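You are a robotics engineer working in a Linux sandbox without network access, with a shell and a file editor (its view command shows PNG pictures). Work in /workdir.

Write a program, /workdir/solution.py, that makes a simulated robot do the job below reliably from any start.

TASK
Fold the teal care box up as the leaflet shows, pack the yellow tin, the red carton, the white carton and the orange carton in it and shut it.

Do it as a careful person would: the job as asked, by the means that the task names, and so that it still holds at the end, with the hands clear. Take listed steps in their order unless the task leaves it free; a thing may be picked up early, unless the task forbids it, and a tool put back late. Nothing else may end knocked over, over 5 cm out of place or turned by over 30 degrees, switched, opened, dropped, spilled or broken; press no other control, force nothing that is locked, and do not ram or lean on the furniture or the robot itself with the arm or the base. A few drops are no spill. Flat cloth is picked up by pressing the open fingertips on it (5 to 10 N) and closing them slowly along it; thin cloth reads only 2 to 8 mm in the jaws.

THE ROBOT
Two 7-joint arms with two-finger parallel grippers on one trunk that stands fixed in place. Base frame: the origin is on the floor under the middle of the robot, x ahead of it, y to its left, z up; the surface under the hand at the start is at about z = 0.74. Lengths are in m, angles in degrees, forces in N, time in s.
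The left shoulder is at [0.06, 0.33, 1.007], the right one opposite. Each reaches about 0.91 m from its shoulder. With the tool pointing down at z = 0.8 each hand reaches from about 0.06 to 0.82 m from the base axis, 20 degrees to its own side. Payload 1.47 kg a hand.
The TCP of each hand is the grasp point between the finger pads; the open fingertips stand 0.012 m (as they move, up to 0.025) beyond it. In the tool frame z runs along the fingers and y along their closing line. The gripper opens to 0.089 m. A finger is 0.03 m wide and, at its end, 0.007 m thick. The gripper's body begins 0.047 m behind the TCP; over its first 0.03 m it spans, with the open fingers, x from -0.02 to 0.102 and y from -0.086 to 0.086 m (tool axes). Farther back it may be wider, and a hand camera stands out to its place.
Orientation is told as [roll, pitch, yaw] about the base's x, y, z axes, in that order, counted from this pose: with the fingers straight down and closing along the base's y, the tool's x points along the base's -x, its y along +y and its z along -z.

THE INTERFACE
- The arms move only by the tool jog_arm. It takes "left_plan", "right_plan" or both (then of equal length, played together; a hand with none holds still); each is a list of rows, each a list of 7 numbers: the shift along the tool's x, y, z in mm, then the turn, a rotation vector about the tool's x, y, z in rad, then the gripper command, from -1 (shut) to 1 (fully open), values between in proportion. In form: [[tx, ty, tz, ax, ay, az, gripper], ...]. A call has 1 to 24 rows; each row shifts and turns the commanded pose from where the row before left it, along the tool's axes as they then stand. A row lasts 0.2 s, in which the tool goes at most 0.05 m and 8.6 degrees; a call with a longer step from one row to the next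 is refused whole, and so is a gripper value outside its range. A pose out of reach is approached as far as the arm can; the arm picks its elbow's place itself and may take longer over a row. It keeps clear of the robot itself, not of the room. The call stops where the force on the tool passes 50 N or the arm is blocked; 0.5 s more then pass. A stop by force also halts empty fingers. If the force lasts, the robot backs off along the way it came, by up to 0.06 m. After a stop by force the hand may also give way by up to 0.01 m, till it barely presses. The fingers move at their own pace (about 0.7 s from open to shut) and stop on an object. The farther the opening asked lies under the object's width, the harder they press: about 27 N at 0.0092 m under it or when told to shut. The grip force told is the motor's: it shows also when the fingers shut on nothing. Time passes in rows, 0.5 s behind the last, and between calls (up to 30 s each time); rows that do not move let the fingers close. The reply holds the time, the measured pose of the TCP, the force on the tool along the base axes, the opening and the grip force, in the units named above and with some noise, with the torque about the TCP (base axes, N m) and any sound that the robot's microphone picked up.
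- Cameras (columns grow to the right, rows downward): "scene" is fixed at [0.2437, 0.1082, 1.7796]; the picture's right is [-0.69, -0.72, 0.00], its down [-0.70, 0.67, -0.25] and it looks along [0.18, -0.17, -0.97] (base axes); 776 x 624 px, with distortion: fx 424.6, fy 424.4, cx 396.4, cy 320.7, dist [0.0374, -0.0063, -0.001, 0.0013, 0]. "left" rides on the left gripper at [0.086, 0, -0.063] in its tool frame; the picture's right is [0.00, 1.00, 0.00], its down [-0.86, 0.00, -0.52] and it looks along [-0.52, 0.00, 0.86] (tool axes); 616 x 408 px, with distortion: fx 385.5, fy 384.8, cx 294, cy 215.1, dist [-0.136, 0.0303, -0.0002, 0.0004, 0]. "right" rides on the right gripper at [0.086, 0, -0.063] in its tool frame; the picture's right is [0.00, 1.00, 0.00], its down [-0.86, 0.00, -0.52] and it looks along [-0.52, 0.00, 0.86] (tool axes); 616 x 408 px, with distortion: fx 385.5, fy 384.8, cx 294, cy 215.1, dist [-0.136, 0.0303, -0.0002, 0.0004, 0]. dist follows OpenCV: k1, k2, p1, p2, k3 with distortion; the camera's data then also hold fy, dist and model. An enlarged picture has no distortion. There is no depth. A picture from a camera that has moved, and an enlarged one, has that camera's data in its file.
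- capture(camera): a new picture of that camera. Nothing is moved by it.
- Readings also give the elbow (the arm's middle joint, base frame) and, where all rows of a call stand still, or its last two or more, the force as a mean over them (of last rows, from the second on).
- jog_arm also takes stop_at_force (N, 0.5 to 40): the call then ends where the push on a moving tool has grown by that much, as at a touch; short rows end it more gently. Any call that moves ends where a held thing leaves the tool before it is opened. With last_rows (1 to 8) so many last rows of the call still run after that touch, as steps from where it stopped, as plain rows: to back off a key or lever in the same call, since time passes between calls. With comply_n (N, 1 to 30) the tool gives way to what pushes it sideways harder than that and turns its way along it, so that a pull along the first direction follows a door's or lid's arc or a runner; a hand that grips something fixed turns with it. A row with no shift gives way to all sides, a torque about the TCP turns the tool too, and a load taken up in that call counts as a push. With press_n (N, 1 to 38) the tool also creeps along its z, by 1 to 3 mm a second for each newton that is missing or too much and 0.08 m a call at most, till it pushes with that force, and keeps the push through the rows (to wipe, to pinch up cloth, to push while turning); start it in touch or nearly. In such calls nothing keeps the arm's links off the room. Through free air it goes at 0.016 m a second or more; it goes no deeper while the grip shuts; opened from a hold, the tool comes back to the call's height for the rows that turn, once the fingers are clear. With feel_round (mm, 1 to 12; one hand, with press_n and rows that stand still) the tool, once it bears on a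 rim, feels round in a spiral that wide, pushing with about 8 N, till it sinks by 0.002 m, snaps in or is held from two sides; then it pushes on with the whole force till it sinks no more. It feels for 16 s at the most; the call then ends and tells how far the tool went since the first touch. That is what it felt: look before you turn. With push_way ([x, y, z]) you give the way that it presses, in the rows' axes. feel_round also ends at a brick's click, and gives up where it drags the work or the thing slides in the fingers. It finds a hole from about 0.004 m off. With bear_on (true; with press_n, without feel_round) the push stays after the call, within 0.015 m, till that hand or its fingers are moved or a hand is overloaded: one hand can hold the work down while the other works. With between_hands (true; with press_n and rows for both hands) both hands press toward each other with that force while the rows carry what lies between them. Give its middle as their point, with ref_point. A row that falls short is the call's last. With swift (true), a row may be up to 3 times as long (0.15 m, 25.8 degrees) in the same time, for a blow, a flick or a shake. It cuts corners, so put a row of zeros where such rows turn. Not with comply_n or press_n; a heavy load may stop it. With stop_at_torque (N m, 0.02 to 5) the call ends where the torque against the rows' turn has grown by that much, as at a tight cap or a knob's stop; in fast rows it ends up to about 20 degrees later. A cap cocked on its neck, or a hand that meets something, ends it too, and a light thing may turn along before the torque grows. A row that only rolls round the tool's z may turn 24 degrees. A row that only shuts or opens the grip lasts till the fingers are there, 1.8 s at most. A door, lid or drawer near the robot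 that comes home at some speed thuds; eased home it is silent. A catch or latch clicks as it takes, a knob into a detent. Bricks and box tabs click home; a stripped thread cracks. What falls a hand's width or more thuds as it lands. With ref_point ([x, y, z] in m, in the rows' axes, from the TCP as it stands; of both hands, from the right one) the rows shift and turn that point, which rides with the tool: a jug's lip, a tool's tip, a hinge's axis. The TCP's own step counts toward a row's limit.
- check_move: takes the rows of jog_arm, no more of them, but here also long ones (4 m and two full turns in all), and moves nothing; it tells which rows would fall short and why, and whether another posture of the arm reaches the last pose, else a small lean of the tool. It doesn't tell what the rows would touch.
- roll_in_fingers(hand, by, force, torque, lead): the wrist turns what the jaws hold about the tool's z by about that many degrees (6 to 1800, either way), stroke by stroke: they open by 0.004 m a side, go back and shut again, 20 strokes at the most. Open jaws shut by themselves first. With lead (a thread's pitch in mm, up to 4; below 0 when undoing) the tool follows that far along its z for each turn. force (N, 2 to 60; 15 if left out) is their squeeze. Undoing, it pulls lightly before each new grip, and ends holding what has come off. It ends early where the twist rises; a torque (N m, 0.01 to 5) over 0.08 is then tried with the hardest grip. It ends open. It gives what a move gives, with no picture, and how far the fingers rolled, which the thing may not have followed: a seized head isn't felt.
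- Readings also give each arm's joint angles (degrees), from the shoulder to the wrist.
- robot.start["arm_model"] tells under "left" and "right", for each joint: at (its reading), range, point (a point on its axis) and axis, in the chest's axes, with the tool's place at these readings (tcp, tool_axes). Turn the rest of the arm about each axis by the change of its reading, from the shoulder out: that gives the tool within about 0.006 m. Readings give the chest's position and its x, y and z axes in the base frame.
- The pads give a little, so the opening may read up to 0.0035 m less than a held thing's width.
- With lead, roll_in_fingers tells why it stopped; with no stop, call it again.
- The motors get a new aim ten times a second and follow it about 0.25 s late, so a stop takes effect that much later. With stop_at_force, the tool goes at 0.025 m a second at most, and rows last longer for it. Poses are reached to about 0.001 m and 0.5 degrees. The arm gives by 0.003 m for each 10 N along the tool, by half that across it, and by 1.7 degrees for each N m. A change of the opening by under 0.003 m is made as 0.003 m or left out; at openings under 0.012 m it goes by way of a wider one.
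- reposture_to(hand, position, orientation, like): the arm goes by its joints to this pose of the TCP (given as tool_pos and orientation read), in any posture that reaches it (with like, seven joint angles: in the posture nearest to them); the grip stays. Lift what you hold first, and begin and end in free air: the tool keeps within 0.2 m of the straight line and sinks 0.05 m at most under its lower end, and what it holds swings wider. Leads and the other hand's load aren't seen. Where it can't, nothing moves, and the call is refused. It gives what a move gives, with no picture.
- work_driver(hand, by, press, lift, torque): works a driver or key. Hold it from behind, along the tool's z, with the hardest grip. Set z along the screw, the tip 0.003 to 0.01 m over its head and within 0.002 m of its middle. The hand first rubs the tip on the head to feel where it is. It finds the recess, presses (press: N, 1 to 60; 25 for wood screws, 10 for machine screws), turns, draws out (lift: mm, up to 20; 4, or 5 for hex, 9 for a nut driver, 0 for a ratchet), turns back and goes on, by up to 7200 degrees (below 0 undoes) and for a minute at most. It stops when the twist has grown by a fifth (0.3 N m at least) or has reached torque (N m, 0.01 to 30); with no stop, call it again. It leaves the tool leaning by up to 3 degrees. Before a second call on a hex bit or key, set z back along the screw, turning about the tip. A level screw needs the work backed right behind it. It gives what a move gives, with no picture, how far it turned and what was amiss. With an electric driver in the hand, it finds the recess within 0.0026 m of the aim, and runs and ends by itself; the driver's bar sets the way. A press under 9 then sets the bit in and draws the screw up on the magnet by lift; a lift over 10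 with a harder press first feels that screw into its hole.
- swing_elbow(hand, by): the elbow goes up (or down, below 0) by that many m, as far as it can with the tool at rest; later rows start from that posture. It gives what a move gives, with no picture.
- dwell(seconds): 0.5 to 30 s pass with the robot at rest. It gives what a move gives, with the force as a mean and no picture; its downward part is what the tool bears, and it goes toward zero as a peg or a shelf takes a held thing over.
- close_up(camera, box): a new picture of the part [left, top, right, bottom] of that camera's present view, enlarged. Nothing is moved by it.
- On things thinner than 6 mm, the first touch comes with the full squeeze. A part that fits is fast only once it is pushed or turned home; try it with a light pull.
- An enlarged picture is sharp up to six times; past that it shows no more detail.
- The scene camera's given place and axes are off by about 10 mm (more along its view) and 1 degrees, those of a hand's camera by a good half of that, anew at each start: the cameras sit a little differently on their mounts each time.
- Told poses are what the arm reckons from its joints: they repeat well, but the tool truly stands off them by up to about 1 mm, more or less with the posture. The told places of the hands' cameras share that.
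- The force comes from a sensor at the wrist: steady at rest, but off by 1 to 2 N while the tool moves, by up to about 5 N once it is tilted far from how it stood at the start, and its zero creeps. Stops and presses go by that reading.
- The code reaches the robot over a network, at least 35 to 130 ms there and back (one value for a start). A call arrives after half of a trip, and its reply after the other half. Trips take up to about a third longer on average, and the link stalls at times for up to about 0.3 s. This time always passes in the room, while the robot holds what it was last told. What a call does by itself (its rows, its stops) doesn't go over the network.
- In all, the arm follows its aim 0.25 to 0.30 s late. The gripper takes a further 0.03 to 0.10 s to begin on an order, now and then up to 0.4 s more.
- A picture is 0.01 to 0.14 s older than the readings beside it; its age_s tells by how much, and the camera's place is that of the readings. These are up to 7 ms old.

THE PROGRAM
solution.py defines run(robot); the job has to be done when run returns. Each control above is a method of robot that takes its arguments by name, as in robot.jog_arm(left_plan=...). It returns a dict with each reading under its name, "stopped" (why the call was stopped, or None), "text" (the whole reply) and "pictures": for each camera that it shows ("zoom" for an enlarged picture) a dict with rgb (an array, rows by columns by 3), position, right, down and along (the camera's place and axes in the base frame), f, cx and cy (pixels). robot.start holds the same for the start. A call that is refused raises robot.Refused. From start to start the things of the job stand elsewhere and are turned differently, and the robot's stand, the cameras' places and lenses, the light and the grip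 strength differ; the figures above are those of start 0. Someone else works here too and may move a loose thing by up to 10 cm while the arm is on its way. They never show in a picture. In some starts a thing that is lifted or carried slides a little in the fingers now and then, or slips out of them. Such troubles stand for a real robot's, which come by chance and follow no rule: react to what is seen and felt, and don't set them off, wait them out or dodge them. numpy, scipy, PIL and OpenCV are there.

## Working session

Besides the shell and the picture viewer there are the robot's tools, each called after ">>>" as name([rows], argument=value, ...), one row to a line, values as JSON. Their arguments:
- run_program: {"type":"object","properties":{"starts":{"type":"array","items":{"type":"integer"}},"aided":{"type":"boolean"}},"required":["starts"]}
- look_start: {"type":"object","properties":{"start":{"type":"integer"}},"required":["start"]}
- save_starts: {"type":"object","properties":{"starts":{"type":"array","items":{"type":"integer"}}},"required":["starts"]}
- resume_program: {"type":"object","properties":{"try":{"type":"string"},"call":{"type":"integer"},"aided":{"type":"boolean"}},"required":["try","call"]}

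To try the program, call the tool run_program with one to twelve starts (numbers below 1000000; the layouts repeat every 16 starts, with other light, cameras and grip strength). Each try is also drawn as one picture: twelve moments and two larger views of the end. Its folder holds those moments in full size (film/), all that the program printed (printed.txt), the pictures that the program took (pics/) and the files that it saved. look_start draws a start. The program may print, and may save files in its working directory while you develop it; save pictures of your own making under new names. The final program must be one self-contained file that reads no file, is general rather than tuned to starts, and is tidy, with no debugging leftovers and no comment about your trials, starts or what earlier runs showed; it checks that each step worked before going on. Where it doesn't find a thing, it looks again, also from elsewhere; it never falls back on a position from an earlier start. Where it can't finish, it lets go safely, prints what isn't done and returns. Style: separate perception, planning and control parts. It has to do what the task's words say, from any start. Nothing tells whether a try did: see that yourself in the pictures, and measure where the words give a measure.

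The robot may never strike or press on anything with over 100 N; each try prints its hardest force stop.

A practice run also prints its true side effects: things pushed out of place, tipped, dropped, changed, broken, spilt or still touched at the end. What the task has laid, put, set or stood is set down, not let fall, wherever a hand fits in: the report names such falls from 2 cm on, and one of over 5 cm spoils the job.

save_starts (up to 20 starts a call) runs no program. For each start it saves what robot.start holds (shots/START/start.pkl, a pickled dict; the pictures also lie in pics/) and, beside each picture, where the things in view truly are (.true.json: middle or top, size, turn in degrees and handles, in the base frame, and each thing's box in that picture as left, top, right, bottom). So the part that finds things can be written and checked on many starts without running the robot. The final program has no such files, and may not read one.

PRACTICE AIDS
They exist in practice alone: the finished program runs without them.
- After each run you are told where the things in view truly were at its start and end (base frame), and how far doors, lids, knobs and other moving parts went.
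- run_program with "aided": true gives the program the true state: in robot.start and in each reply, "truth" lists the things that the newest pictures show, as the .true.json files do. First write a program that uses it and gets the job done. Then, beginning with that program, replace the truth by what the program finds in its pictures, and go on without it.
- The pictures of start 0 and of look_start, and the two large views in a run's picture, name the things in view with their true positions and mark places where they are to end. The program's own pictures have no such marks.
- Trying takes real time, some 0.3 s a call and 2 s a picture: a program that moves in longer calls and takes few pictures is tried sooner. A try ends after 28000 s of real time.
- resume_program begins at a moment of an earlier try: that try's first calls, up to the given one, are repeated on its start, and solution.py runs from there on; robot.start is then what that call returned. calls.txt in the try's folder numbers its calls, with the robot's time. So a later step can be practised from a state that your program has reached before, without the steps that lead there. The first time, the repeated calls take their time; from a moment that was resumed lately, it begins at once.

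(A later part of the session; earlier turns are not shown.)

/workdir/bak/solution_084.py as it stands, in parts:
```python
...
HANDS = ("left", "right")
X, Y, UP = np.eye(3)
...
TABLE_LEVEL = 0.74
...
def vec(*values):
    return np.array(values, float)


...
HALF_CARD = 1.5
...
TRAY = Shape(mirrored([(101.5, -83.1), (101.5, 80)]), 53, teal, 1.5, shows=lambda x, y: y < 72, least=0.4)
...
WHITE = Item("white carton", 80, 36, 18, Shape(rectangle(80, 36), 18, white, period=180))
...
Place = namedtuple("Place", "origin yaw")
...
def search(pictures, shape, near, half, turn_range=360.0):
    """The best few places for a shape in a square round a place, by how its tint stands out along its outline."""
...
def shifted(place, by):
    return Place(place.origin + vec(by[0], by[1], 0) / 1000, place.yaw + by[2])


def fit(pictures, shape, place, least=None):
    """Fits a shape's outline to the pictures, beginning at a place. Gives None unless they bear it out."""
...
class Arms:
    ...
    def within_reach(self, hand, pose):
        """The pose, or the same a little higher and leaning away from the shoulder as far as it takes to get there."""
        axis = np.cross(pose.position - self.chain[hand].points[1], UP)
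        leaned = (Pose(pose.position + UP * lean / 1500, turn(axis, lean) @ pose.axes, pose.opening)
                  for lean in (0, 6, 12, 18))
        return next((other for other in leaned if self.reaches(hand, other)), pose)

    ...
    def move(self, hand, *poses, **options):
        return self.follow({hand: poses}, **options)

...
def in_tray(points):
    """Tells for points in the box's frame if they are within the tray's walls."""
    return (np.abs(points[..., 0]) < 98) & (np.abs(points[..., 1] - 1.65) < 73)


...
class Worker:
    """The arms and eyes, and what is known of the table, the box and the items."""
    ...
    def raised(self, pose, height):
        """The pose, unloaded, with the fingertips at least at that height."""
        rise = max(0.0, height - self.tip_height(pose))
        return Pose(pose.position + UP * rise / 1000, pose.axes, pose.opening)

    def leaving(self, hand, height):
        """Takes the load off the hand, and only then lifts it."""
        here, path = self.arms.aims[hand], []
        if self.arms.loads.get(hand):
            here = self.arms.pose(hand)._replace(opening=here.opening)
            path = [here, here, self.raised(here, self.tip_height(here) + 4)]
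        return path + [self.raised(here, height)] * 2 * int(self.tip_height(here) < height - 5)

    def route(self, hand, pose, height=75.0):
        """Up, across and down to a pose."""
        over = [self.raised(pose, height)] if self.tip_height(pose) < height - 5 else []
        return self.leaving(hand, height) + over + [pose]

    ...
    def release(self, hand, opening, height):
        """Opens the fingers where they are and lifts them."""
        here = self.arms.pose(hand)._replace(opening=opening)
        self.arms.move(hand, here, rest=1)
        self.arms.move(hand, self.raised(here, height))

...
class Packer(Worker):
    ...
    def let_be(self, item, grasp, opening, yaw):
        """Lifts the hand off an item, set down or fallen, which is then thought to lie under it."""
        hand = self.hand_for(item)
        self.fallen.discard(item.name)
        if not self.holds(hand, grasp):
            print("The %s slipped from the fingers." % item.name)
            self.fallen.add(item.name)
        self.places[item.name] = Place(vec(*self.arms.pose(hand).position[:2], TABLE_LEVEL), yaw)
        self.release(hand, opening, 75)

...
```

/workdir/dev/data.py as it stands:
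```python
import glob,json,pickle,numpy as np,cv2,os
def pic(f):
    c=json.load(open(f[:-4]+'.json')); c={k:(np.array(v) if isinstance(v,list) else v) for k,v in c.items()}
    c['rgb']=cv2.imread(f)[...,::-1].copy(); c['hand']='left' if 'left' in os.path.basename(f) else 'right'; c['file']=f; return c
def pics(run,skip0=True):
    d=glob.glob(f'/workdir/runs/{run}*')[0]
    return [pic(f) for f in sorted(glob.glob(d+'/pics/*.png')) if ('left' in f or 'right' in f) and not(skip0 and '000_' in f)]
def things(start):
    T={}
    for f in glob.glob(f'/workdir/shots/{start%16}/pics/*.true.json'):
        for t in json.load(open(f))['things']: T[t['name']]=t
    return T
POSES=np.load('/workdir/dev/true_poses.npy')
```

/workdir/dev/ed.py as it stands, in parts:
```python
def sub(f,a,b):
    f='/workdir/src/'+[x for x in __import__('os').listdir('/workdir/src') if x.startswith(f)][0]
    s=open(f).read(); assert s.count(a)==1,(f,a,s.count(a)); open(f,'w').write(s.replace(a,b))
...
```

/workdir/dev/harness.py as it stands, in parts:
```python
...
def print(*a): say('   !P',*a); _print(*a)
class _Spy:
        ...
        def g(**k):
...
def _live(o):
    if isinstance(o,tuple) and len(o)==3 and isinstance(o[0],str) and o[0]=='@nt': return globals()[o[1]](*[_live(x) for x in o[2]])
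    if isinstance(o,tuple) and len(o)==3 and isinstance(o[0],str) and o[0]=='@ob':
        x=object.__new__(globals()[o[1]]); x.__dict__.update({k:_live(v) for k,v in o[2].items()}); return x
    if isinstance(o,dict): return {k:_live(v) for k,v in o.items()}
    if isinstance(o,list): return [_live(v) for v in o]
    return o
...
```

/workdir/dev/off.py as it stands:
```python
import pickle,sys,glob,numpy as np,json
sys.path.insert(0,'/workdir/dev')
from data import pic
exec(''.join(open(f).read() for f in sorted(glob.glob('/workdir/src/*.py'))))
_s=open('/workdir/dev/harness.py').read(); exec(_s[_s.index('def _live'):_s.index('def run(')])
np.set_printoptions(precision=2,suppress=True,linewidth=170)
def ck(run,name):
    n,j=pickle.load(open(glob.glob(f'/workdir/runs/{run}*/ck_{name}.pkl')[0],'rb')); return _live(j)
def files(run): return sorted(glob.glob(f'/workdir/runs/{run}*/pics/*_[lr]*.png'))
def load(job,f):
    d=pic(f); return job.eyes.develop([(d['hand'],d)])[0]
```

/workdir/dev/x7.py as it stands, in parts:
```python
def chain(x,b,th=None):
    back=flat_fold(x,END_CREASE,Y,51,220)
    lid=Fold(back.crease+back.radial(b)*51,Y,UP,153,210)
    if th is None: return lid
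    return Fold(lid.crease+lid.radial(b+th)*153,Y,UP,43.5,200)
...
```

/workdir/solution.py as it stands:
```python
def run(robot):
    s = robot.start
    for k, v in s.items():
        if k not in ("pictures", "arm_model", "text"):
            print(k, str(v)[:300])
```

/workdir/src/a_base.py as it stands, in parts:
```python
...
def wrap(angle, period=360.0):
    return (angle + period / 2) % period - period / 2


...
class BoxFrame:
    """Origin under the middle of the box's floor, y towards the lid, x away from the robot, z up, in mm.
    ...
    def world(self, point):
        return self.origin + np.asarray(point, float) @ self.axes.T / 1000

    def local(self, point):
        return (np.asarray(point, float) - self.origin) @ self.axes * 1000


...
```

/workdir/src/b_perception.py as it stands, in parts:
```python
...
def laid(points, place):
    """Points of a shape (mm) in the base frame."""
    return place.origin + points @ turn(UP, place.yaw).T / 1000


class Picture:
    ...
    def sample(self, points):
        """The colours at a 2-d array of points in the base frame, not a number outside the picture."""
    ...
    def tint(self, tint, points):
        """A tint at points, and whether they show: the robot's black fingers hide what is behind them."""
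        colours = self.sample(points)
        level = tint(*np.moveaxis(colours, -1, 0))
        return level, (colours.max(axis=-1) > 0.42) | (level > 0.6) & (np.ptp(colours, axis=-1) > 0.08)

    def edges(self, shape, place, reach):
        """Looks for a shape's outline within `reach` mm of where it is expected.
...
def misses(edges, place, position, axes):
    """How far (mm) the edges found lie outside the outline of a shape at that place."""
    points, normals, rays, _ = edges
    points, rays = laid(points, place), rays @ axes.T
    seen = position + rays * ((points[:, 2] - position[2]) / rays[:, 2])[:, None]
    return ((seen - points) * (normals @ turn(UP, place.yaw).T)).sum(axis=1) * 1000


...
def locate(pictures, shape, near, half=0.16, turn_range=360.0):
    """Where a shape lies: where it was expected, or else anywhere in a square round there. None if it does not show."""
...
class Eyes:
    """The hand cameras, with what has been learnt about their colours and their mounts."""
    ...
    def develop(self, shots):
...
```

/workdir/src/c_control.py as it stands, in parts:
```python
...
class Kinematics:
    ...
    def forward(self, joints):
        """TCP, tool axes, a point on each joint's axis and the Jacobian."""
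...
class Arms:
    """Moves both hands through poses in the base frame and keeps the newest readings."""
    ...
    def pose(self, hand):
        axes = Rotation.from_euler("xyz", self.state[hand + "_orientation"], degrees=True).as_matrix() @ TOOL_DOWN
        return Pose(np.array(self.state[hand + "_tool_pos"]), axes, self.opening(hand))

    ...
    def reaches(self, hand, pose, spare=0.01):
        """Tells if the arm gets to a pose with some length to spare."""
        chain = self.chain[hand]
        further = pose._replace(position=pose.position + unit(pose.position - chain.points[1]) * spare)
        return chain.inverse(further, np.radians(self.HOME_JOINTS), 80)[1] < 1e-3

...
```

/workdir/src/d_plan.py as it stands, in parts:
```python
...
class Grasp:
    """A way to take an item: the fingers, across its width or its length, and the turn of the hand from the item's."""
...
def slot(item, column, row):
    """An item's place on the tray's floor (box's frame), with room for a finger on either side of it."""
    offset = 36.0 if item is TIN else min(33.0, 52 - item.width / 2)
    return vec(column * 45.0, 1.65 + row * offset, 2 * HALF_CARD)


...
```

>>> resume_program(try="084_start74", call=205)

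```text
start 74: the program ran to its end; ended at 382 s after 0 calls; force stops 0; side effects: none; picture: runs/085_start74/film.png
truly, at the start (base frame, m): teal care box middle [0.603, -0.061, 0.741], turned 171.0 degrees; yellow tin middle [0.556, 0.444, 0.75], turned 11.0 degrees; teal care box inside top [0.603, -0.063, 0.743], turned 171.0 degrees; red carton middle [0.474, 0.245, 0.75], turned 72.0 degrees; white carton middle [0.506, -0.471, 0.749], turned 25.0 degrees; orange carton middle [0.806, -0.457, 0.75], turned 152.0 degrees; teal care box right lid wing middle [0.453, -0.251, 0.741], turned to 0.0 degrees (shut 90.0, open 0.0); teal care box lid middle [0.569, -0.267, 0.741], turned to 0.0 degrees (shut 90.0, open 0.0); teal care box lid flap middle [0.553, -0.364, 0.741], turned to 0.0 degrees (shut 90.0, open 0.0); teal care box right back ear middle [0.46, -0.145, 0.741], turned to 0.0 degrees (shut 90.0, open 0.0); teal care box back wall middle [0.586, -0.167, 0.741], turned to -0.0 degrees (shut 90.0, open 0.0); teal care box right front ear middle [0.496, 0.066, 0.741], turned to -0.0 degrees (shut 90.0, open 0.0); teal care box left lid wing middle [0.683, -0.29, 0.741], turned to 0.0 degrees (shut 90.0, open 0.0); teal care box right side middle [0.478, -0.04, 0.741], turned to 0.0 degrees (shut 90.0, open 0.0); teal care box left back ear middle [0.711, -0.187, 0.741], turned to 0.0 degrees (shut 90.0, open 0.0); teal care box inner wall middle [0.63, 0.101, 0.741], turned to -0.0 degrees (shut 90.0, open 0.0)
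truly, at the end (base frame, m): teal care box middle [0.518, 0.097, 0.741], turned 180.0 degrees; yellow tin middle [0.556, 0.444, 0.75], turned 11.0 degrees; teal care box inside top [0.518, 0.095, 0.743], turned 180.0 degrees; red carton middle [0.67, 0.401, 0.75], turned 72.0 degrees; white carton middle [0.473, 0.128, 0.752], turned 0.0 degrees; orange carton middle [0.806, -0.457, 0.75], turned 152.0 degrees; teal care box wall top middle [0.518, 0.176, 0.793], turned to 86.3 degrees (shut 90.0, open 0.0); teal care box front wall middle [0.518, 0.179, 0.767], turned to 89.4 degrees (shut 90.0, open 0.0); teal care box inner wall middle [0.518, 0.172, 0.768], turned to 92.8 degrees (shut 90.0, open 0.0); teal care box right front ear middle [0.445, 0.176, 0.768], turned to 89.6 degrees (shut 90.0, open 0.0); teal care box left front ear middle [0.591, 0.175, 0.768], turned to 89.6 degrees (shut 90.0, open 0.0); teal care box right side middle [0.416, 0.097, 0.767], turned to 89.0 degrees (shut 90.0, open 0.0); teal care box left side middle [0.62, 0.097, 0.767], turned to 89.0 degrees (shut 90.0, open 0.0); teal care box right back ear middle [0.444, 0.018, 0.767], turned to 88.8 degrees (shut 90.0, open 0.0); teal care box left back ear middle [0.591, 0.018, 0.767], turned to 88.5 degrees (shut 90.0, open 0.0); teal care box lid flap middle [0.517, -0.173, 0.853], turned to 48.4 degrees (shut 90.0, open 0.0)
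truly, parts that move: teal care box right lid wing turns from 90 (shut) to 0 (open) degrees: 0 at the start, 0 to 172 on the way, 91.2 at the end; teal care box lid turns from 90 (shut) to 0 (open) degrees: 0 at the start, -0.7 to 0.2 on the way, -0.7 at the end; teal care box lid flap turns from 90 (shut) to 0 (open) degrees: 0 at the start, 0 to 99.4 on the way, 48.4 at the end; teal care box right back ear turns from 90 (shut) to 0 (open) degrees: 0 at the start, -78.8 to 172 on the way, 88.8 at the end; teal care box back wall turns from 90 (shut) to 0 (open) degrees: -0 at the start, -0.1 to 89 on the way, 27.1 at the end; teal care box right front ear turns from 90 (shut) to 0 (open) degrees: -0 at the start, -78.8 to 149.5 on the way, 89.6 at the end; teal care box left lid wing turns from 90 (shut) to 0 (open) degrees: 0 at the start, 0 to 172 on the way, 92.1 at the end; teal care box right side turns from 90 (shut) to 0 (open) degrees: 0 at the start, 0 to 161.6 on the way, 89 at the end
stopped None
time 382.3
left_tool_pos [0.518, 0.2892, 1.035]
left_orientation [-0.3, -11.5, -89.7]
left_ft_force [-0.8, 0.5, 0.1]
left_ft_torque [-0.06, -0.11, 0.02]
left_gripper_width 0.0888
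left_grip_force 0.0
left_joint angles [2.6, -3.8, -3.0, 110.6, 11.8, 73.8, 86.5]
left_elbow [0.0931, 0.3311, 1.303]
right_tool_pos [0.8019, -0.4561, 0.8155]
right_orientation [0.1, 11.9, 152.0]
right_ft_force [-0.7, 0.0, 0.1]
right_ft_torque [0.0, -0.1, 0.03]
right_gripper_width 0.06
right_grip_force 0.0
right_joint angles [-9.1, 91.1, -10.0, -4.0, 5.9, 81.6, 19.8]
right_elbow [0.3471, -0.385, 0.95]
right hand out of reach, approached as far as the arm can row 3 (row 3: joint 4 at its end (1 is at the shoulder); short by 0.019 m and 0.0 degrees)
right joints allow a turn about the tool's z of [150.0, -190.0]
chest position [-0.0001, -0.0, 1.0071]
chest axes [[1.0, 0.0, 0.0], [0.0, 1.0, 0.0], [0.0, 0.0, 1.0]]
```

```bash
cd /workdir; cat > /tmp/t64.py <<'E'
exec(open('/workdir/dev/off.py').read())
R={r[0][-11:]:r for r in pickle.load(open('/workdir/dev/tray.pkl','rb'))}
d,casts,errors,out,_=R['084_start64']
e=Eyes(None); e.casts,e.errors=casts,errors
for n in ('320_left','323_right','327_right','330_left'):
    p=pic(d+'/pics/'+n+'.png'); q=e.develop([(p['hand'],p)])
    print(n,p['position'])
    if n=='320_left': t=locate(q,TRAY,Place(vec(*p['position'][:2],TABLE_LEVEL),180.),turn_range=90); box=BoxFrame(*t); print(t)
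    for it,c,r in((RED,1,-1),(TIN,1,1),(WHITE,-1,-1),(ORANGE,-1,1)):
        pl=Place(box.world(slot(it,c,r)),wrap(box.yaw,180)); pts=laid(it.shape.points*0.75+UP*it.height,pl)[None]
        col=np.nanmedian(q[0].sample(pts)[0],axis=0); ok=locate(q,it.shape,pl)
        print('  ',it.name,col,round(float(it.shape.tint(*col)),2),None if ok is None else box.local(ok.origin))
E
python3 /tmp/t64.py
```

```text
320_left [0.43 0.07 1.06]
Place(origin=array([0.43, 0.08, 0.74]), yaw=np.float64(179.44871219606958))
   red carton [1.02 0.25 0.22] 2.43 [ 45.09 -30.46   3.  ]
   yellow tin [1.36 1.14 0.16] 2.16 [46.95 34.69  3.  ]
   white carton [1.33 1.39 1.49] 1.5 [-42.42 -31.31   3.  ]
   orange carton [1.36 0.74 0.24] 2.24 [-39.19  35.12   3.  ]
323_right [0.4  0.11 1.14]
   red carton [0.93 0.24 0.22] 2.21 [ 44.4  -29.17   3.  ]
   yellow tin [1.27 1.07 0.15] 1.93 [45.8  36.29  3.  ]
   white carton [1.22 1.3  1.42] 1.72 [-43.86 -30.96   3.  ]
   orange carton [1.27 0.72 0.24] 1.95 [-41.09  37.43   3.  ]
327_right [ 0.6  -0.17  1.13]
   red carton [0.76 0.19 0.17] 1.82 [ 42.71 -30.94   3.  ]
   yellow tin [1.02 0.87 0.2 ] 1.17 [45.15 33.67  3.  ]
   white carton [1.   1.07 1.17] 1.29 [-43.98 -32.81   3.  ]
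   orange carton [1.04 0.6  0.25] 1.61 [-41.22  34.66   3.  ]
330_left [0.43 0.14 1.08]
   red carton [1.01 0.26 0.24] 2.33 [ 45.25 -30.07   3.  ]
   yellow tin [1.35 1.15 0.21] 2.06 [47.05 35.06  3.  ]
   white carton [1.29 1.36 1.46] 1.54 [-42.32 -32.73   3.  ]
   orange carton [1.33 0.74 0.28] 2.16 [-39.2   34.87   3.  ]
```

```bash
cd /workdir; cp bak/solution_084.py solution.py; ls runs/084_start64/pics/*.png | tail -32 | xargs -n1 basename | tr '\n' ' '; cat > /tmp/t64.py <<'E'
exec(open('/workdir/dev/off.py').read())
R={r[0][-11:]:r for r in pickle.load(open('/workdir/dev/tray.pkl','rb'))}
d,casts,errors,out,_=R['084_start64']
e=Eyes(None); e.casts,e.errors=casts,errors
box=BoxFrame(vec(.43,.08),179.45)
P={}
for f in sorted(glob.glob(d+'/pics/*_[lr]*.png'))[-30:-2]:
    p=pic(f)
    if p['along'][2]<-.99 and p['position'][2]>1.05:
        P[f[-13:]]=q=e.develop([(p['hand'],p)])
        if len(P)==1: box=BoxFrame(*locate(q,TRAY,box,turn_range=90))
        pl=Place(box.world(slot(WHITE,-1,-1)),wrap(box.yaw,180))
        r=locate(q,WHITE.shape,pl); print(f[-13:],p['position'],None if r is None else (box.local(r.origin),r.yaw), [ (box.local(g.origin).round(),round(g.yaw), fit(q,WHITE.shape,g) is not None) for g in search(q,WHITE.shape,pl,.16)])
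        rng=np.random.default_rng(0); print('   fit ok', sum(fit(q,WHITE.shape,shifted(pl,rng.normal(0,[4,4,3]))) is not None for _ in range(20)),'/20')
E
python3 /tmp/t64.py
```

```text
144_right.png 156_right.png 161_left.png 199_right.png 200_left.png 211_right.png 230_right.png 239_right.png 248_right.png 252_right.png 261_left.png 262_right.png 268_right.png 273_right.png 279_left.png 280_right.png 287_right.png 290_left.png 296_right.png 297_left.png 304_left.png 306_left.png 312_right.png 313_left.png 320_left.png 323_right.png 325_right.png 327_right.png 330_left.png 335_right.png 363_right.png 364_left.png Traceback (most recent call last):
  File "/tmp/t64.py", line 11, in <module>
    if len(P)==1: box=BoxFrame(*locate(q,TRAY,box,turn_range=90))
                      ~~~~~~~~^^^^^^^^^^^^^^^^^^^^^^^^^^^^^^^^^^^
TypeError: __main__.BoxFrame() argument after * must be an iterable, not NoneType
```

```bash
cd /workdir; sed -i 's/\[-30:-2\]/[-24:-2]/' /tmp/t64.py; python3 /tmp/t64.py
```

```text
248_right.png [0.42 0.07 1.06] None [(array([-140.,   45.,    3.]), -91, False), (array([-161.,   78.,    3.]), 13, False)]
   fit ok 0 /20
268_right.png [0.42 0.08 1.06] (array([-43.3 , -31.76,   3.  ]), np.float64(-1.2831504570063483)) [(array([-42., -31.,   3.]), -4, True), (array([-140.,   45.,    3.]), -91, False), (array([-81., -34.,   3.]), -4, False), (array([-131.,   83.,    3.]), -47, False)]
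   fit ok 20 /20
287_right.png [0.42 0.07 1.06] (array([-42.71, -32.08,   3.  ]), np.float64(0.5031640831369932)) [(array([-42., -31.,   3.]), -4, True), (array([-140.,   45.,    3.]), -91, False), (array([-81., -34.,   3.]), -4, False), (array([-161.,   78.,    3.]), 13, False)]
   fit ok 20 /20
/304_left.png [0.42 0.08 1.06] (array([-40.48, -32.92,   3.  ]), np.float64(-0.9407477202399184)) [(array([-36., -31.,   3.]), -4, True), (array([-158.,   75.,    3.]), 4, False), (array([-75., -34.,   3.]), -4, False), (array([-119.,   71.,    3.]), 22, False)]
   fit ok 20 /20
/320_left.png [0.43 0.07 1.06] (array([-39.84, -31.46,   3.  ]), np.float64(-0.4993024581475898)) [(array([-39., -31.,   3.]), -4, True), (array([-158.,   78.,    3.]), 4, False), (array([-78., -34.,   3.]), -4, False), (array([-119.,   74.,    3.]), 4, False)]
   fit ok 20 /20
323_right.png [0.4  0.11 1.14] (array([-41.27, -31.12,   3.  ]), np.float64(-0.7845072277839319)) [(array([-39., -31.,   3.]), -4, True), (array([-161.,   60.,    3.]), 4, False), (array([-78., -34.,   3.]), -4, False), (array([-200.,   57.,    3.]), -4, False)]
   fit ok 20 /20
325_right.png [ 0.52 -0.36  1.22] None []
   fit ok 0 /20
/330_left.png [0.43 0.14 1.08] (array([-39.74, -32.88,   3.  ]), np.float64(-0.4322433829274105)) [(array([-36., -34.,   3.]), -4, True), (array([-75., -31.,   3.]), 4, False)]
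   fit ok 20 /20
```

```bash
cd /workdir; cat > /tmp/t64b.py <<'E'
exec(open('/workdir/dev/off.py').read())
d='/workdir/runs/084_start64'
F=[f for f in sorted(glob.glob(d+'/pics/*_[lr]*.png')) if '000_' not in f]
print([f[-13:] for f in F[:16]])
R={r[0][-11:]:r for r in pickle.load(open('/workdir/dev/tray.pkl','rb'))}
_,casts,errors,out,_=R['084_start64']
e=Eyes(None); e.casts,e.errors=casts,errors
box=BoxFrame(vec(.43,.08),179.45)
for z in (0.74,0.743):
  pl=Place(vec(*box.world(slot(WHITE,-1,-1))[:2],z),0.)
  for n in ('268_right','287_right','304_left','320_left','323_right','327_right'):
    p=pic(d+'/pics/'+n+'.png'); q=e.develop([(p['hand'],p)])
    r=locate(q,WHITE.shape,pl)
    ed=q[0].edges(WHITE.shape,r or pl,3); m=misses(ed,r or pl,q[0].position,q[0].axes)
    print(z,n,None if r is None else (box.local(r.origin),round(r.yaw)),'found',ed.found.sum(),'good',(ed.found&(abs(m)<2)).sum(),'of',len(WHITE.shape.points),'mean miss',m[ed.found].mean().round(2))
    pl=r or pl
E
python3 /tmp/t64b.py
```

```text
['/006_left.png', '007_right.png', '/010_left.png', '011_right.png', '/013_left.png', '014_right.png', '/017_left.png', '018_right.png', '/022_left.png', '/034_left.png', '/036_left.png', '/048_left.png', '051_right.png', '063_right.png', '/065_left.png', '066_right.png']
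0.74 268_right (array([-49.54, -26.45,   0.  ]), 0) found 76 good 69 of 76 mean miss 1.05
0.74 287_right (array([-49.22, -26.69,   0.  ]), -1) found 76 good 64 of 76 mean miss 1.12
0.74 304_left (array([-47.46, -28.58,   0.  ]), -1) found 76 good 66 of 76 mean miss 1.03
0.74 320_left None found 76 good 53 of 76 mean miss 1.12
0.74 323_right None found 76 good 38 of 76 mean miss 1.16
0.74 327_right (array([-49.98, -30.26,   0.  ]), 0) found 76 good 75 of 76 mean miss 0.71
0.743 268_right (array([-50.2 , -26.83,   3.  ]), -1) found 76 good 76 of 76 mean miss 0.8
0.743 287_right (array([-49.6 , -27.15,   3.  ]), 1) found 76 good 76 of 76 mean miss 0.85
0.743 304_left (array([-47.37, -27.99,   3.  ]), -1) found 76 good 76 of 76 mean miss 0.77
0.743 320_left (array([-46.73, -26.53,   3.  ]), 0) found 76 good 75 of 76 mean miss 0.89
0.743 323_right (array([-48.17, -26.19,   3.  ]), -1) found 76 good 76 of 76 mean miss 1.03
0.743 327_right (array([-48.29, -28.04,   3.  ]), 0) found 76 good 75 of 76 mean miss 0.52
```

```bash
cd /workdir
cat > solution.py <<'E'
def run(robot):
    s = robot.start
    for k, v in s.items():
        if k.startswith("right") and k not in ("pictures", "arm_model", "text"):
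            print(k, str(v)[:300])
E
cat > /tmp/k.py <<'E'
exec(open('/workdir/dev/off.py').read())
s=pickle.load(open('/workdir/shots/10/start.pkl','rb')); A=Arms(type('R',(),{'start':s})); c=A.chain['right']
print(np.degrees(c.limits).T)
for j4 in range(-4,60,6):
    t,ax,p,_=c.forward(np.radians([0,60,0,j4,0,80,0])); print(j4, round(np.linalg.norm(p[5]-p[1]),4), round(np.linalg.norm(p[6]-p[1]),4), end=' | ')
pl=Place(vec(.806,-.457,.74),152.)
print()
for lean in (0,12,-12,24,-24):
  g=Grasp(ORANGE,0,lean,26)
  print(lean,[(r,[int(A.reaches('right',g.pose(pl,r),sp)) for sp in (0,.01,.02,.03)]) for r in (0,22,110,185,260)])
E
python3 /tmp/k.py
```

```text
[[-175. -116. -175.   -3. -175.  -95. -175.]
 [ 175.  118.  175.  181.  175.  178.  175.]]
-4 0.6311 0.7269 | 2 0.6381 0.7303 | 8 0.6434 0.7317 | 14 0.6469 0.7313 | 20 0.6486 0.7289 | 26 0.6486 0.7245 | 32 0.6468 0.7183 | 38 0.6432 0.7101 | 44 0.6379 0.7001 | 50 0.6309 0.6883 | 56 0.6222 0.6746 | 
0 [(0, [0, 0, 0, 0]), (22, [0, 0, 0, 0]), (110, [0, 0, 0, 0]), (185, [0, 0, 0, 0]), (260, [0, 0, 0, 0])]
12 [(0, [1, 1, 1, 0]), (22, [1, 1, 1, 0]), (110, [1, 1, 0, 0]), (185, [0, 0, 0, 0]), (260, [0, 0, 0, 0])]
-12 [(0, [0, 0, 0, 0]), (22, [0, 0, 0, 0]), (110, [0, 0, 0, 0]), (185, [0, 0, 0, 0]), (260, [0, 0, 0, 0])]
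24 [(0, [1, 1, 1, 1]), (22, [1, 1, 1, 1]), (110, [1, 1, 1, 1]), (185, [1, 1, 1, 1]), (260, [1, 1, 1, 0])]
-24 [(0, [0, 0, 0, 0]), (22, [0, 0, 0, 0]), (110, [0, 0, 0, 0]), (185, [0, 0, 0, 0]), (260, [0, 0, 0, 0])]
```

>>> resume_program(try="084_start74", call=203)

```text
start 74: the program ran to its end; ended at 380 s after 0 calls; force stops 0; side effects: none; picture: runs/086_start74/film.png
truly, at the start (base frame, m): teal care box middle [0.603, -0.061, 0.741], turned 171.0 degrees; yellow tin middle [0.556, 0.444, 0.75], turned 11.0 degrees; teal care box inside top [0.603, -0.063, 0.743], turned 171.0 degrees; red carton middle [0.474, 0.245, 0.75], turned 72.0 degrees; white carton middle [0.506, -0.471, 0.749], turned 25.0 degrees; orange carton middle [0.806, -0.457, 0.75], turned 152.0 degrees; teal care box right lid wing middle [0.453, -0.251, 0.741], turned to 0.0 degrees (shut 90.0, open 0.0); teal care box lid middle [0.569, -0.267, 0.741], turned to 0.0 degrees (shut 90.0, open 0.0); teal care box lid flap middle [0.553, -0.364, 0.741], turned to 0.0 degrees (shut 90.0, open 0.0); teal care box right back ear middle [0.46, -0.145, 0.741], turned to 0.0 degrees (shut 90.0, open 0.0); teal care box back wall middle [0.586, -0.167, 0.741], turned to -0.0 degrees (shut 90.0, open 0.0); teal care box right front ear middle [0.496, 0.066, 0.741], turned to -0.0 degrees (shut 90.0, open 0.0); teal care box left lid wing middle [0.683, -0.29, 0.741], turned to 0.0 degrees (shut 90.0, open 0.0); teal care box right side middle [0.478, -0.04, 0.741], turned to 0.0 degrees (shut 90.0, open 0.0); teal care box left back ear middle [0.711, -0.187, 0.741], turned to 0.0 degrees (shut 90.0, open 0.0); teal care box inner wall middle [0.63, 0.101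, 0.741], turned to -0.0 degrees (shut 90.0, open 0.0)
truly, at the end (base frame, m): teal care box middle [0.518, 0.097, 0.741], turned 180.0 degrees; yellow tin middle [0.556, 0.444, 0.75], turned 11.0 degrees; teal care box inside top [0.518, 0.095, 0.743], turned 180.0 degrees; red carton middle [0.67, 0.401, 0.75], turned 72.0 degrees; white carton middle [0.473, 0.128, 0.752], turned 0.0 degrees; orange carton middle [0.806, -0.457, 0.75], turned 152.0 degrees; teal care box wall top middle [0.518, 0.176, 0.793], turned to 86.3 degrees (shut 90.0, open 0.0); teal care box front wall middle [0.518, 0.179, 0.767], turned to 89.4 degrees (shut 90.0, open 0.0); teal care box inner wall middle [0.518, 0.172, 0.768], turned to 92.8 degrees (shut 90.0, open 0.0); teal care box right front ear middle [0.445, 0.176, 0.768], turned to 89.6 degrees (shut 90.0, open 0.0); teal care box left front ear middle [0.591, 0.175, 0.768], turned to 89.6 degrees (shut 90.0, open 0.0); teal care box right side middle [0.416, 0.097, 0.767], turned to 89.0 degrees (shut 90.0, open 0.0); teal care box left side middle [0.62, 0.097, 0.767], turned to 89.0 degrees (shut 90.0, open 0.0); teal care box right back ear middle [0.444, 0.018, 0.767], turned to 88.8 degrees (shut 90.0, open 0.0); teal care box left back ear middle [0.591, 0.018, 0.767], turned to 88.5 degrees (shut 90.0, open 0.0); teal care box lid flap middle [0.517, -0.173, 0.853], turned to 48.4 degrees (shut 90.0, open 0.0)
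truly, parts that move: teal care box right lid wing turns from 90 (shut) to 0 (open) degrees: 0 at the start, 0 to 172 on the way, 91.2 at the end; teal care box lid turns from 90 (shut) to 0 (open) degrees: 0 at the start, -0.7 to 0.2 on the way, -0.7 at the end; teal care box lid flap turns from 90 (shut) to 0 (open) degrees: 0 at the start, 0 to 99.4 on the way, 48.4 at the end; teal care box right back ear turns from 90 (shut) to 0 (open) degrees: 0 at the start, -78.8 to 172 on the way, 88.8 at the end; teal care box back wall turns from 90 (shut) to 0 (open) degrees: -0 at the start, -0.1 to 89 on the way, 27.1 at the end; teal care box right front ear turns from 90 (shut) to 0 (open) degrees: -0 at the start, -78.8 to 149.5 on the way, 89.6 at the end; teal care box left lid wing turns from 90 (shut) to 0 (open) degrees: 0 at the start, 0 to 172 on the way, 92.1 at the end; teal care box right side turns from 90 (shut) to 0 (open) degrees: 0 at the start, 0 to 161.6 on the way, 89 at the end
right_tool_pos [0.8022, -0.4554, 0.8838]
right_orientation [0.1, 12.0, 152.4]
right_ft_force [-0.5, -0.1, -0.3]
right_ft_torque [0.0, -0.08, 0.02]
right_gripper_width 0.0888
right_grip_force 0.0
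right_joint angles [-8.5, 81.8, -10.1, 2.1, 6.1, 84.8, 18.7]
right_elbow [0.3531, -0.383, 0.998]
right joints allow a turn about the tool's z of [150.0, -190.0]
```

```bash
cd /workdir; cp bak/solution_084.py solution.py; cat dev/ed.py; cat > /tmp/k2.py <<'E'
exec(open('/workdir/dev/off.py').read())
import time
for d in sorted(glob.glob('/workdir/runs/07[02]_*')):
    st=int(d.split('start')[1]); 
    s=pickle.load(open(f'/workdir/shots/{st%16}/start.pkl','rb')); A=Arms(type('R',(),{'start':s}))
    W=Worker.__new__(Worker); L=_live(pickle.load(open(d+'/log.pkl','rb')))
    marks={int(l.split()[4]):l.split()[2] for l in open(d+'/log.txt') if l.startswith('== ck')}
    out=[];last={};t0=time.process_time();n=0
    for e in L:
        for h in HANDS:
            p=e[2][h]
            if h in last and np.allclose(last[h],p.position): continue
            last[h]=p.position
            for H in (80,190):
                q=W.raised(p,H); r=A.within_reach(h,q); n+=1
                if not np.allclose(r.position,q.position): out.append(f"{e[0]}{h[0]}@{H}:{(r.position[2]-q.position[2])*1500:.0f}")
    print(d[-11:],marks,out,round((time.process_time()-t0)/n,3))
E
python3 /tmp/k2.py | cut -c1-700
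```

```text
def sub(f,a,b):
    f='/workdir/src/'+[x for x in __import__('os').listdir('/workdir/src') if x.startswith(f)][0]
    s=open(f).read(); assert s.count(a)==1,(f,a,s.count(a)); open(f,'w').write(s.replace(a,b))
def subdef(f,name,new):
    """replace a def (method or function) by name"""
    import re
    f='/workdir/src/'+[x for x in __import__('os').listdir('/workdir/src') if x.startswith(f)][0]
    L=open(f).read().split('\n'); i=[k for k,l in enumerate(L) if re.match(r'\s*def %s\('%name,l)]; assert len(i)==1,(name,i); i=i[0]
    ind=len(L[i])-len(L[i].lstrip()); j=i+1
    while j<len(L) and (not L[j].strip() or len(L[j])-len(L[j].lstrip())>ind): j+=1
    while not L[j-1].strip(): j-=1
    L[i:j]=new.strip('\n').split('\n') if new else []
    open(f,'w').write('\n'.join(L))
070_start32 {15: 's1', 81: 's2', 100: 's3', 126: 's4', 160: 's5', 168: 's6', 195: 's7', 200: 's8', 272: 's9', 300: 's10'} [] 0.001
070_start33 {15: 's1', 43: 's2', 60: 's3', 88: 's4', 121: 's5', 129: 's6', 156: 's7', 161: 's8', 242: 's9', 271: 's10'} ['184l@190:6', '186l@190:6', '187l@190:6'] 0.001
070_start40 {15: 's1', 51: 's2', 68: 's3', 94: 's4', 141: 's5', 149: 's6', 176: 's7', 181: 's8', 297: 's9', 326: 's10'} ['33r@190:6', '34r@190:6', '190l@190:6', '197l@190:6', '198l@190:6', '229l@190:6', '230l@190:6', '235l@190:6', '237l@190:6', '238l@190:6'] 0.001
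070_start42 {15: 's1', 51: 's2', 70: 's3', 96: 's4', 128: 's5', 136: 's6', 163: 's7', 168: 's8', 273: 's9', 303: 's10'} ['199r@190:6', '201r@190:6', '202r@190:6'] 0.001
072_start34 {15: 's1', 58: 's2', 75: 's3', 103: 's4', 143: 's5', 151: 's6', 178: 's7', 183: 's8', 267: 's9', 294: 's10'} [] 0.001
072_start36 {15: 's1', 76: 's2', 95: 's3', 121: 's4', 155: 's5', 163: 's6', 190: 's7', 195: 's8', 265: 's9', 296: 's10'} [] 0.001
072_start37 {15: 's1'} [] 0.001
072_start38 {15: 's1', 61: 's2', 78: 's3', 106: 's4', 138: 's5', 146: 's6', 173: 's7', 178: 's8', 248: 's9', 277: 's10'} [] 0.001
072_start39 {15: 's1', 51: 's2', 68: 's3', 96: 's4', 128: 's5', 136: 's6', 163: 's7', 168: 's8', 240: 's9', 270: 's10'} [] 0.001
072_start41 {15: 's1', 48: 's2', 67: 's3', 95: 's4', 134: 's5', 142: 's6', 169: 's7', 174: 's8', 250: 's9', 278: 's10'} [] 0.001
```

```bash
cd /workdir; python3 - <<'E'
import sys; sys.path.insert(0,'dev')
from ed import *
sub('e_','''    def leaving(self, hand, height):''','''    def lifted(self, hand, pose, height):
        """The pose raised to a height, and leaning if the arm is otherwise too short for that."""
        return self.arms.within_reach(hand, self.raised(pose, height))

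    def leaving(self, hand, height):''')
sub('e_','return path + [self.raised(here, height)] * 2 *','return path + [self.lifted(hand, here, height)] * 2 *')
sub('e_','over = [self.raised(pose, height)] if','over = [self.lifted(hand, pose, height)] if')
sub('e_','self.arms.move(hand, self.raised(here, height))','self.arms.move(hand, self.lifted(hand, here, height))')
sub('g_','''        self.places[item.name] = Place(vec(*self.arms.pose(hand).position[:2], TABLE_LEVEL), yaw)
''','''        under = vec(*self.arms.pose(hand).position[:2], TABLE_LEVEL)
        if self.formed and in_tray(self.box.local(under)):
            under += UP * 2 * HALF_CARD / 1000
        self.places[item.name] = Place(under, yaw)
''')
E
python3 dev/build.py final; diff bak/solution_084.py solution.py; awk 'length>120' solution.py; python3 -c "
import solution"; python3 -m pyflakes solution.py 2>&1 | head; cp solution.py bak/solution_087.py; cp -r src bak/src_087; rm -rf __pycache__
cat dev/ends.py
```

```text
958a959,962
>     def lifted(self, hand, pose, height):
>         """The pose raised to a height, and leaning if the arm is otherwise too short for that."""
>         return self.arms.within_reach(hand, self.raised(pose, height))
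> 
965c969
<         return path + [self.raised(here, height)] * 2 * int(self.tip_height(here) < height - 5)
---
>         return path + [self.lifted(hand, here, height)] * 2 * int(self.tip_height(here) < height - 5)
969c973
<         over = [self.raised(pose, height)] if self.tip_height(pose) < height - 5 else []
---
>         over = [self.lifted(hand, pose, height)] if self.tip_height(pose) < height - 5 else []
986c990
<         self.arms.move(hand, self.raised(here, height))
---
>         self.arms.move(hand, self.lifted(hand, here, height))
1504c1508,1511
<         self.places[item.name] = Place(vec(*self.arms.pose(hand).position[:2], TABLE_LEVEL), yaw)
---
>         under = vec(*self.arms.pose(hand).position[:2], TABLE_LEVEL)
>         if self.formed and in_tray(self.box.local(under)):
>             under += UP * 2 * HALF_CARD / 1000
>         self.places[item.name] = Place(under, yaw)
python3.13: No module named pyflakes
# ends.py RUN : last look into the tray and the end view of each start of a run -> /tmp/a.png
import sys,glob,os
from PIL import Image,ImageDraw
runs=sorted(d for r in sys.argv[1:] for d in glob.glob(f'/workdir/runs/{r}_start*'))
w,h=400,265; cols=2 if len(runs)>3 else 1; rows=(len(runs)+cols-1)//cols
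W=Image.new('RGB',(w*2*cols,h*rows))
for k,d in enumerate(runs):
    f=sorted(glob.glob(d+'/pics/*.png'))
    for j,p in enumerate((f[-5],f[-1])):
        i=Image.open(p).convert('RGB').resize((w,h),Image.LANCZOS); ImageDraw.Draw(i).text((3,3),os.path.basename(d)+' '+os.path.basename(p),fill=(255,255,0))
        W.paste(i,((k%cols*2+j)*w,k//cols*h))
W.save('/tmp/a.png')
```

>>> run_program(starts=[80,81,82,83,84,85,86,87,88,89,90,91])

```text
start 80: the program ran to its end; ended at 551 s after 314 calls; force stops 0; side effects: none; picture: runs/087_start80/film.png
truly, at the start (base frame, m): teal care box middle [0.568, 0.121, 0.741], turned 160.0 degrees; yellow tin middle [0.352, 0.174, 0.75], turned -166.0 degrees; teal care box inside top [0.567, 0.12, 0.743], turned 160.0 degrees; red carton middle [0.415, 0.313, 0.75], turned -92.0 degrees; white carton middle [0.584, -0.297, 0.749], turned 168.0 degrees; orange carton middle [0.397, -0.336, 0.75], turned -147.0 degrees; teal care box lid flap middle [0.466, -0.168, 0.741], turned to 0.0 degrees (shut 90.0, open 0.0); teal care box lid middle [0.498, -0.076, 0.741], turned to 0.0 degrees (shut 90.0, open 0.0); teal care box right lid wing middle [0.387, -0.04, 0.741], turned to 0.0 degrees (shut 90.0, open 0.0); teal care box left lid wing middle [0.607, -0.118, 0.741], turned to 0.0 degrees (shut 90.0, open 0.0); teal care box back wall middle [0.532, 0.02, 0.741], turned to -0.0 degrees (shut 90.0, open 0.0); teal care box right back ear middle [0.413, 0.063, 0.741], turned to 0.0 degrees (shut 90.0, open 0.0); teal care box right side middle [0.448, 0.164, 0.741], turned to 0.0 degrees (shut 90.0, open 0.0); teal care box right front ear middle [0.484, 0.265, 0.741], turned to -0.0 degrees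 (shut 90.0, open 0.0); teal care box left back ear middle [0.652, -0.022, 0.741], turned to 0.0 degrees (shut 90.0, open 0.0); teal care box front wall middle [0.604, 0.222, 0.741], turned to -0.0 degrees (shut 90.0, open 0.0)
truly, at the end (base frame, m): teal care box middle [0.424, 0.079, 0.741], turned 179.0 degrees; teal care box inside top [0.424, 0.077, 0.743], turned 179.0 degrees; teal care box wall top middle [0.425, 0.158, 0.793], turned to 87.1 degrees (shut 90.0, open 0.0); teal care box front wall middle [0.425, 0.161, 0.767], turned to 89.4 degrees (shut 90.0, open 0.0); teal care box inner wall middle [0.425, 0.154, 0.768], turned to 92.1 degrees (shut 90.0, open 0.0); teal care box lid flap middle [0.425, 0.149, 0.768], turned to 86.1 degrees (shut 90.0, open 0.0); teal care box lid middle [0.424, 0.072, 0.791], turned to 93.6 degrees (shut 90.0, open 0.0); teal care box back wall middle [0.423, -0.004, 0.767], turned to 87.6 degrees (shut 90.0, open 0.0); teal care box left lid wing middle [0.52, 0.074, 0.771], turned to 91.4 degrees (shut 90.0, open 0.0); teal care box right lid wing middle [0.327, 0.076, 0.771], turned to 90.9 degrees (shut 90.0, open 0.0); teal care box left side middle [0.526, 0.078, 0.767], turned to 89.5 degrees (shut 90.0, open 0.0); teal care box right side middle [0.322, 0.08, 0.767], turned to 89.5 degrees (shut 90.0, open 0.0)
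truly, parts that move: teal care box lid flap turns from 90 (shut) to 0 (open) degrees: 0 at the start, -0.1 to 102.4 on the way, 86.1 at the end; teal care box lid turns from 90 (shut) to 0 (open) degrees: 0 at the start, -0.7 to 93.6 on the way, 93.6 at the end; teal care box right lid wing turns from 90 (shut) to 0 (open) degrees: 0 at the start, 0 to 172 on the way, 90.9 at the end; teal care box left lid wing turns from 90 (shut) to 0 (open) degrees: 0 at the start, 0 to 172 on the way, 91.4 at the end; teal care box back wall turns from 90 (shut) to 0 (open) degrees: -0 at the start, -0.1 to 90.5 on the way, 87.6 at the end; teal care box right back ear turns from 90 (shut) to 0 (open) degrees: 0 at the start, -78.8 to 172 on the way, 89.5 at the end; teal care box right side turns from 90 (shut) to 0 (open) degrees: 0 at the start, 0 to 161.6 on the way, 89.5 at the end; teal care box right front ear turns from 90 (shut) to 0 (open) degrees: -0 at the start, -78.8 to 149 on the way, 89.6 at the end
The red carton slipped from the fingers.
The box is folded, packed and shut.

start 81: the program ran to its end; ended at 500 s after 289 calls; force stops 0; side effects: none; picture: runs/087_start81/film.png
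truly, at the start (base frame, m): teal care box middle [0.548, -0.113, 0.741], turned -5.0 degrees; yellow tin middle [0.773, 0.156, 0.75], turned -69.0 degrees; teal care box inside top [0.549, -0.111, 0.743], turned -5.0 degrees; red carton middle [0.608, 0.465, 0.75], turned 175.0 degrees; white carton middle [0.538, -0.45, 0.749], turned -173.0 degrees; orange carton middle [0.707, -0.317, 0.75], turned 4.0 degrees; teal care box left lid wing middle [0.451, 0.109, 0.741], turned to 0.0 degrees (shut 90.0, open 0.0); teal care box inner wall middle [0.534, -0.277, 0.741], turned to -0.0 degrees (shut 90.0, open 0.0); teal care box wall top middle [0.537, -0.248, 0.741], turned to -0.0 degrees (shut 90.0, open 0.0); teal care box front wall middle [0.539, -0.22, 0.741], turned to -0.0 degrees (shut 90.0, open 0.0); teal care box lid flap middle [0.575, 0.193, 0.741], turned to 0.0 degrees (shut 90.0, open 0.0); teal care box lid middle [0.566, 0.096, 0.741], turned to 0.0 degrees (shut 90.0, open 0.0); teal care box right front ear middle [0.666, -0.231, 0.741], turned to -0.0 degrees (shut 90.0, open 0.0); teal care box left back ear middle [0.431, 0.005, 0.741], turned to 0.0 degrees (shut 90.0, open 0.0); teal care box left front ear middle [0.413, -0.209, 0.741], turned to -0.0 degrees (shut 90.0, open 0.0); teal care box back wall middle [0.558, -0.006, 0.741], turned to -0.0 degrees (shut 90.0, open 0.0)
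truly, at the end (base frame, m): teal care box wall top middle [0.515, -0.175, 0.793], turned to 86.0 degrees (shut 90.0, open 0.0); teal care box front wall middle [0.515, -0.179, 0.767], turned to 89.4 degrees (shut 90.0, open 0.0); teal care box inner wall middle [0.515, -0.171, 0.768], turned to 93.2 degrees (shut 90.0, open 0.0); teal care box lid flap middle [0.515, -0.167, 0.768], turned to 86.1 degrees (shut 90.0, open 0.0); teal care box lid middle [0.516, -0.09, 0.791], turned to 93.6 degrees (shut 90.0, open 0.0); teal care box back wall middle [0.518, -0.014, 0.767], turned to 87.6 degrees (shut 90.0, open 0.0); teal care box left lid wing middle [0.419, -0.091, 0.771], turned to 90.1 degrees (shut 90.0, open 0.0); teal care box right lid wing middle [0.613, -0.094, 0.771], turned to 91.4 degrees (shut 90.0, open 0.0); teal care box left side middle [0.415, -0.095, 0.767], turned to 89.5 degrees (shut 90.0, open 0.0); teal care box right side middle [0.618, -0.098, 0.767], turned to 89.5 degrees (shut 90.0, open 0.0)
truly, parts that move: teal care box left lid wing turns from 90 (shut) to 0 (open) degrees: 0 at the start, 0 to 172 on the way, 90.1 at the end; teal care box inner wall turns from 90 (shut) to 0 (open) degrees: -0 at the start, -0 to 109.3 on the way, 93.2 at the end; teal care box wall top turns from 90 (shut) to 0 (open) degrees: -0 at the start, -0.2 to 115.3 on the way, 86 at the end; teal care box front wall turns from 90 (shut) to 0 (open) degrees: -0 at the start, -0 to 90.5 on the way, 89.4 at the end; teal care box lid flap turns from 90 (shut) to 0 (open) degrees: 0 at the start, 0 to 105 on the way, 86.1 at the end; teal care box lid turns from 90 (shut) to 0 (open) degrees: 0 at the start, -0.8 to 93.6 on the way, 93.6 at the end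; teal care box right front ear turns from 90 (shut) to 0 (open) degrees: -0 at the start, -76.9 to 147.1 on the way, 89.6 at the end; teal care box left back ear turns from 90 (shut) to 0 (open) degrees: 0 at the start, -78.8 to 172 on the way, 89.5 at the end
The box is folded, packed and shut.

start 82: the program ran to its end; ended at 513 s after 300 calls; force stops 0; side effects: none; picture: runs/087_start82/film.png
truly, at the start (base frame, m): teal care box middle [0.523, 0.029, 0.741], turned 156.0 degrees; yellow tin middle [0.381, 0.363, 0.75], turned -128.0 degrees; teal care box inside top [0.522, 0.027, 0.743], turned 156.0 degrees; red carton middle [0.524, 0.33, 0.75], turned -150.0 degrees; white carton middle [0.427, -0.373, 0.749], turned 114.0 degrees; orange carton middle [0.708, -0.258, 0.75], turned 23.0 degrees; teal care box right front ear middle [0.45, 0.179, 0.741], turned to -0.0 degrees (shut 90.0, open 0.0); teal care box lid middle [0.438, -0.163, 0.741], turned to 0.0 degrees (shut 90.0, open 0.0); teal care box right side middle [0.407, 0.08, 0.741], turned to 0.0 degrees (shut 90.0, open 0.0); teal care box lid flap middle [0.399, -0.252, 0.741], turned to 0.0 degrees (shut 90.0, open 0.0); teal care box back wall middle [0.48, -0.069, 0.741], turned to -0.0 degrees (shut 90.0, open 0.0); teal care box right lid wing middle [0.33, -0.118, 0.741], turned to 0.0 degrees (shut 90.0, open 0.0); teal care box left lid wing middle [0.544, -0.213, 0.741], turned to 0.0 degrees (shut 90.0, open 0.0); teal care box front wall middle [0.567, 0.127, 0.741], turned to -0.0 degrees (shut 90.0, open 0.0); teal care box wall top middle [0.578, 0.153, 0.741], turned to -0.0 degrees (shut 90.0, open 0.0); teal care box inner wall middle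 [0.59, 0.179, 0.741], turned to -0.0 degrees (shut 90.0, open 0.0)
truly, at the end (base frame, m): teal care box inside top [0.42, 0.08, 0.743], turned -180.0 degrees; teal care box wall top middle [0.419, 0.161, 0.793], turned to 89.7 degrees (shut 90.0, open 0.0); teal care box front wall middle [0.419, 0.164, 0.767], turned to 89.4 degrees (shut 90.0, open 0.0); teal care box inner wall middle [0.419, 0.157, 0.767], turned to 89.5 degrees (shut 90.0, open 0.0); teal care box lid flap middle [0.419, 0.152, 0.767], turned to 85.7 degrees (shut 90.0, open 0.0); teal care box lid middle [0.42, 0.075, 0.79], turned to 94.0 degrees (shut 90.0, open 0.0); teal care box back wall middle [0.42, 0.0, 0.767], turned to 87.6 degrees (shut 90.0, open 0.0); teal care box left lid wing middle [0.517, 0.078, 0.771], turned to 90.6 degrees (shut 90.0, open 0.0); teal care box right lid wing middle [0.323, 0.077, 0.771], turned to 90.1 degrees (shut 90.0, open 0.0); teal care box right side middle [0.318, 0.082, 0.767], turned to 89.5 degrees (shut 90.0, open 0.0); teal care box left side middle [0.521, 0.083, 0.767], turned to 89.5 degrees (shut 90.0, open 0.0)
truly, parts that move: teal care box right front ear turns from 90 (shut) to 0 (open) degrees: -0 at the start, -78.9 to 149.5 on the way, 89.6 at the end; teal care box lid turns from 90 (shut) to 0 (open) degrees: 0 at the start, -0.7 to 94 on the way, 94 at the end; teal care box right side turns from 90 (shut) to 0 (open) degrees: 0 at the start, 0 to 161.6 on the way, 89.5 at the end; teal care box lid flap turns from 90 (shut) to 0 (open) degrees: 0 at the start, -0.1 to 103.2 on the way, 85.7 at the end; teal care box back wall turns from 90 (shut) to 0 (open) degrees: -0 at the start, -0 to 90.5 on the way, 87.6 at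 the end; teal care box right lid wing turns from 90 (shut) to 0 (open) degrees: 0 at the start, 0 to 172 on the way, 90.1 at the end; teal care box left lid wing turns from 90 (shut) to 0 (open) degrees: 0 at the start, 0 to 172 on the way, 90.6 at the end; teal care box front wall turns from 90 (shut) to 0 (open) degrees: -0 at the start, -0 to 90.5 on the way, 89.4 at the end
The box is folded, packed and shut.

start 83: the program ran to its end; ended at 523 s after 295 calls; force stops 0; side effects: none; picture: runs/087_start83/film.png
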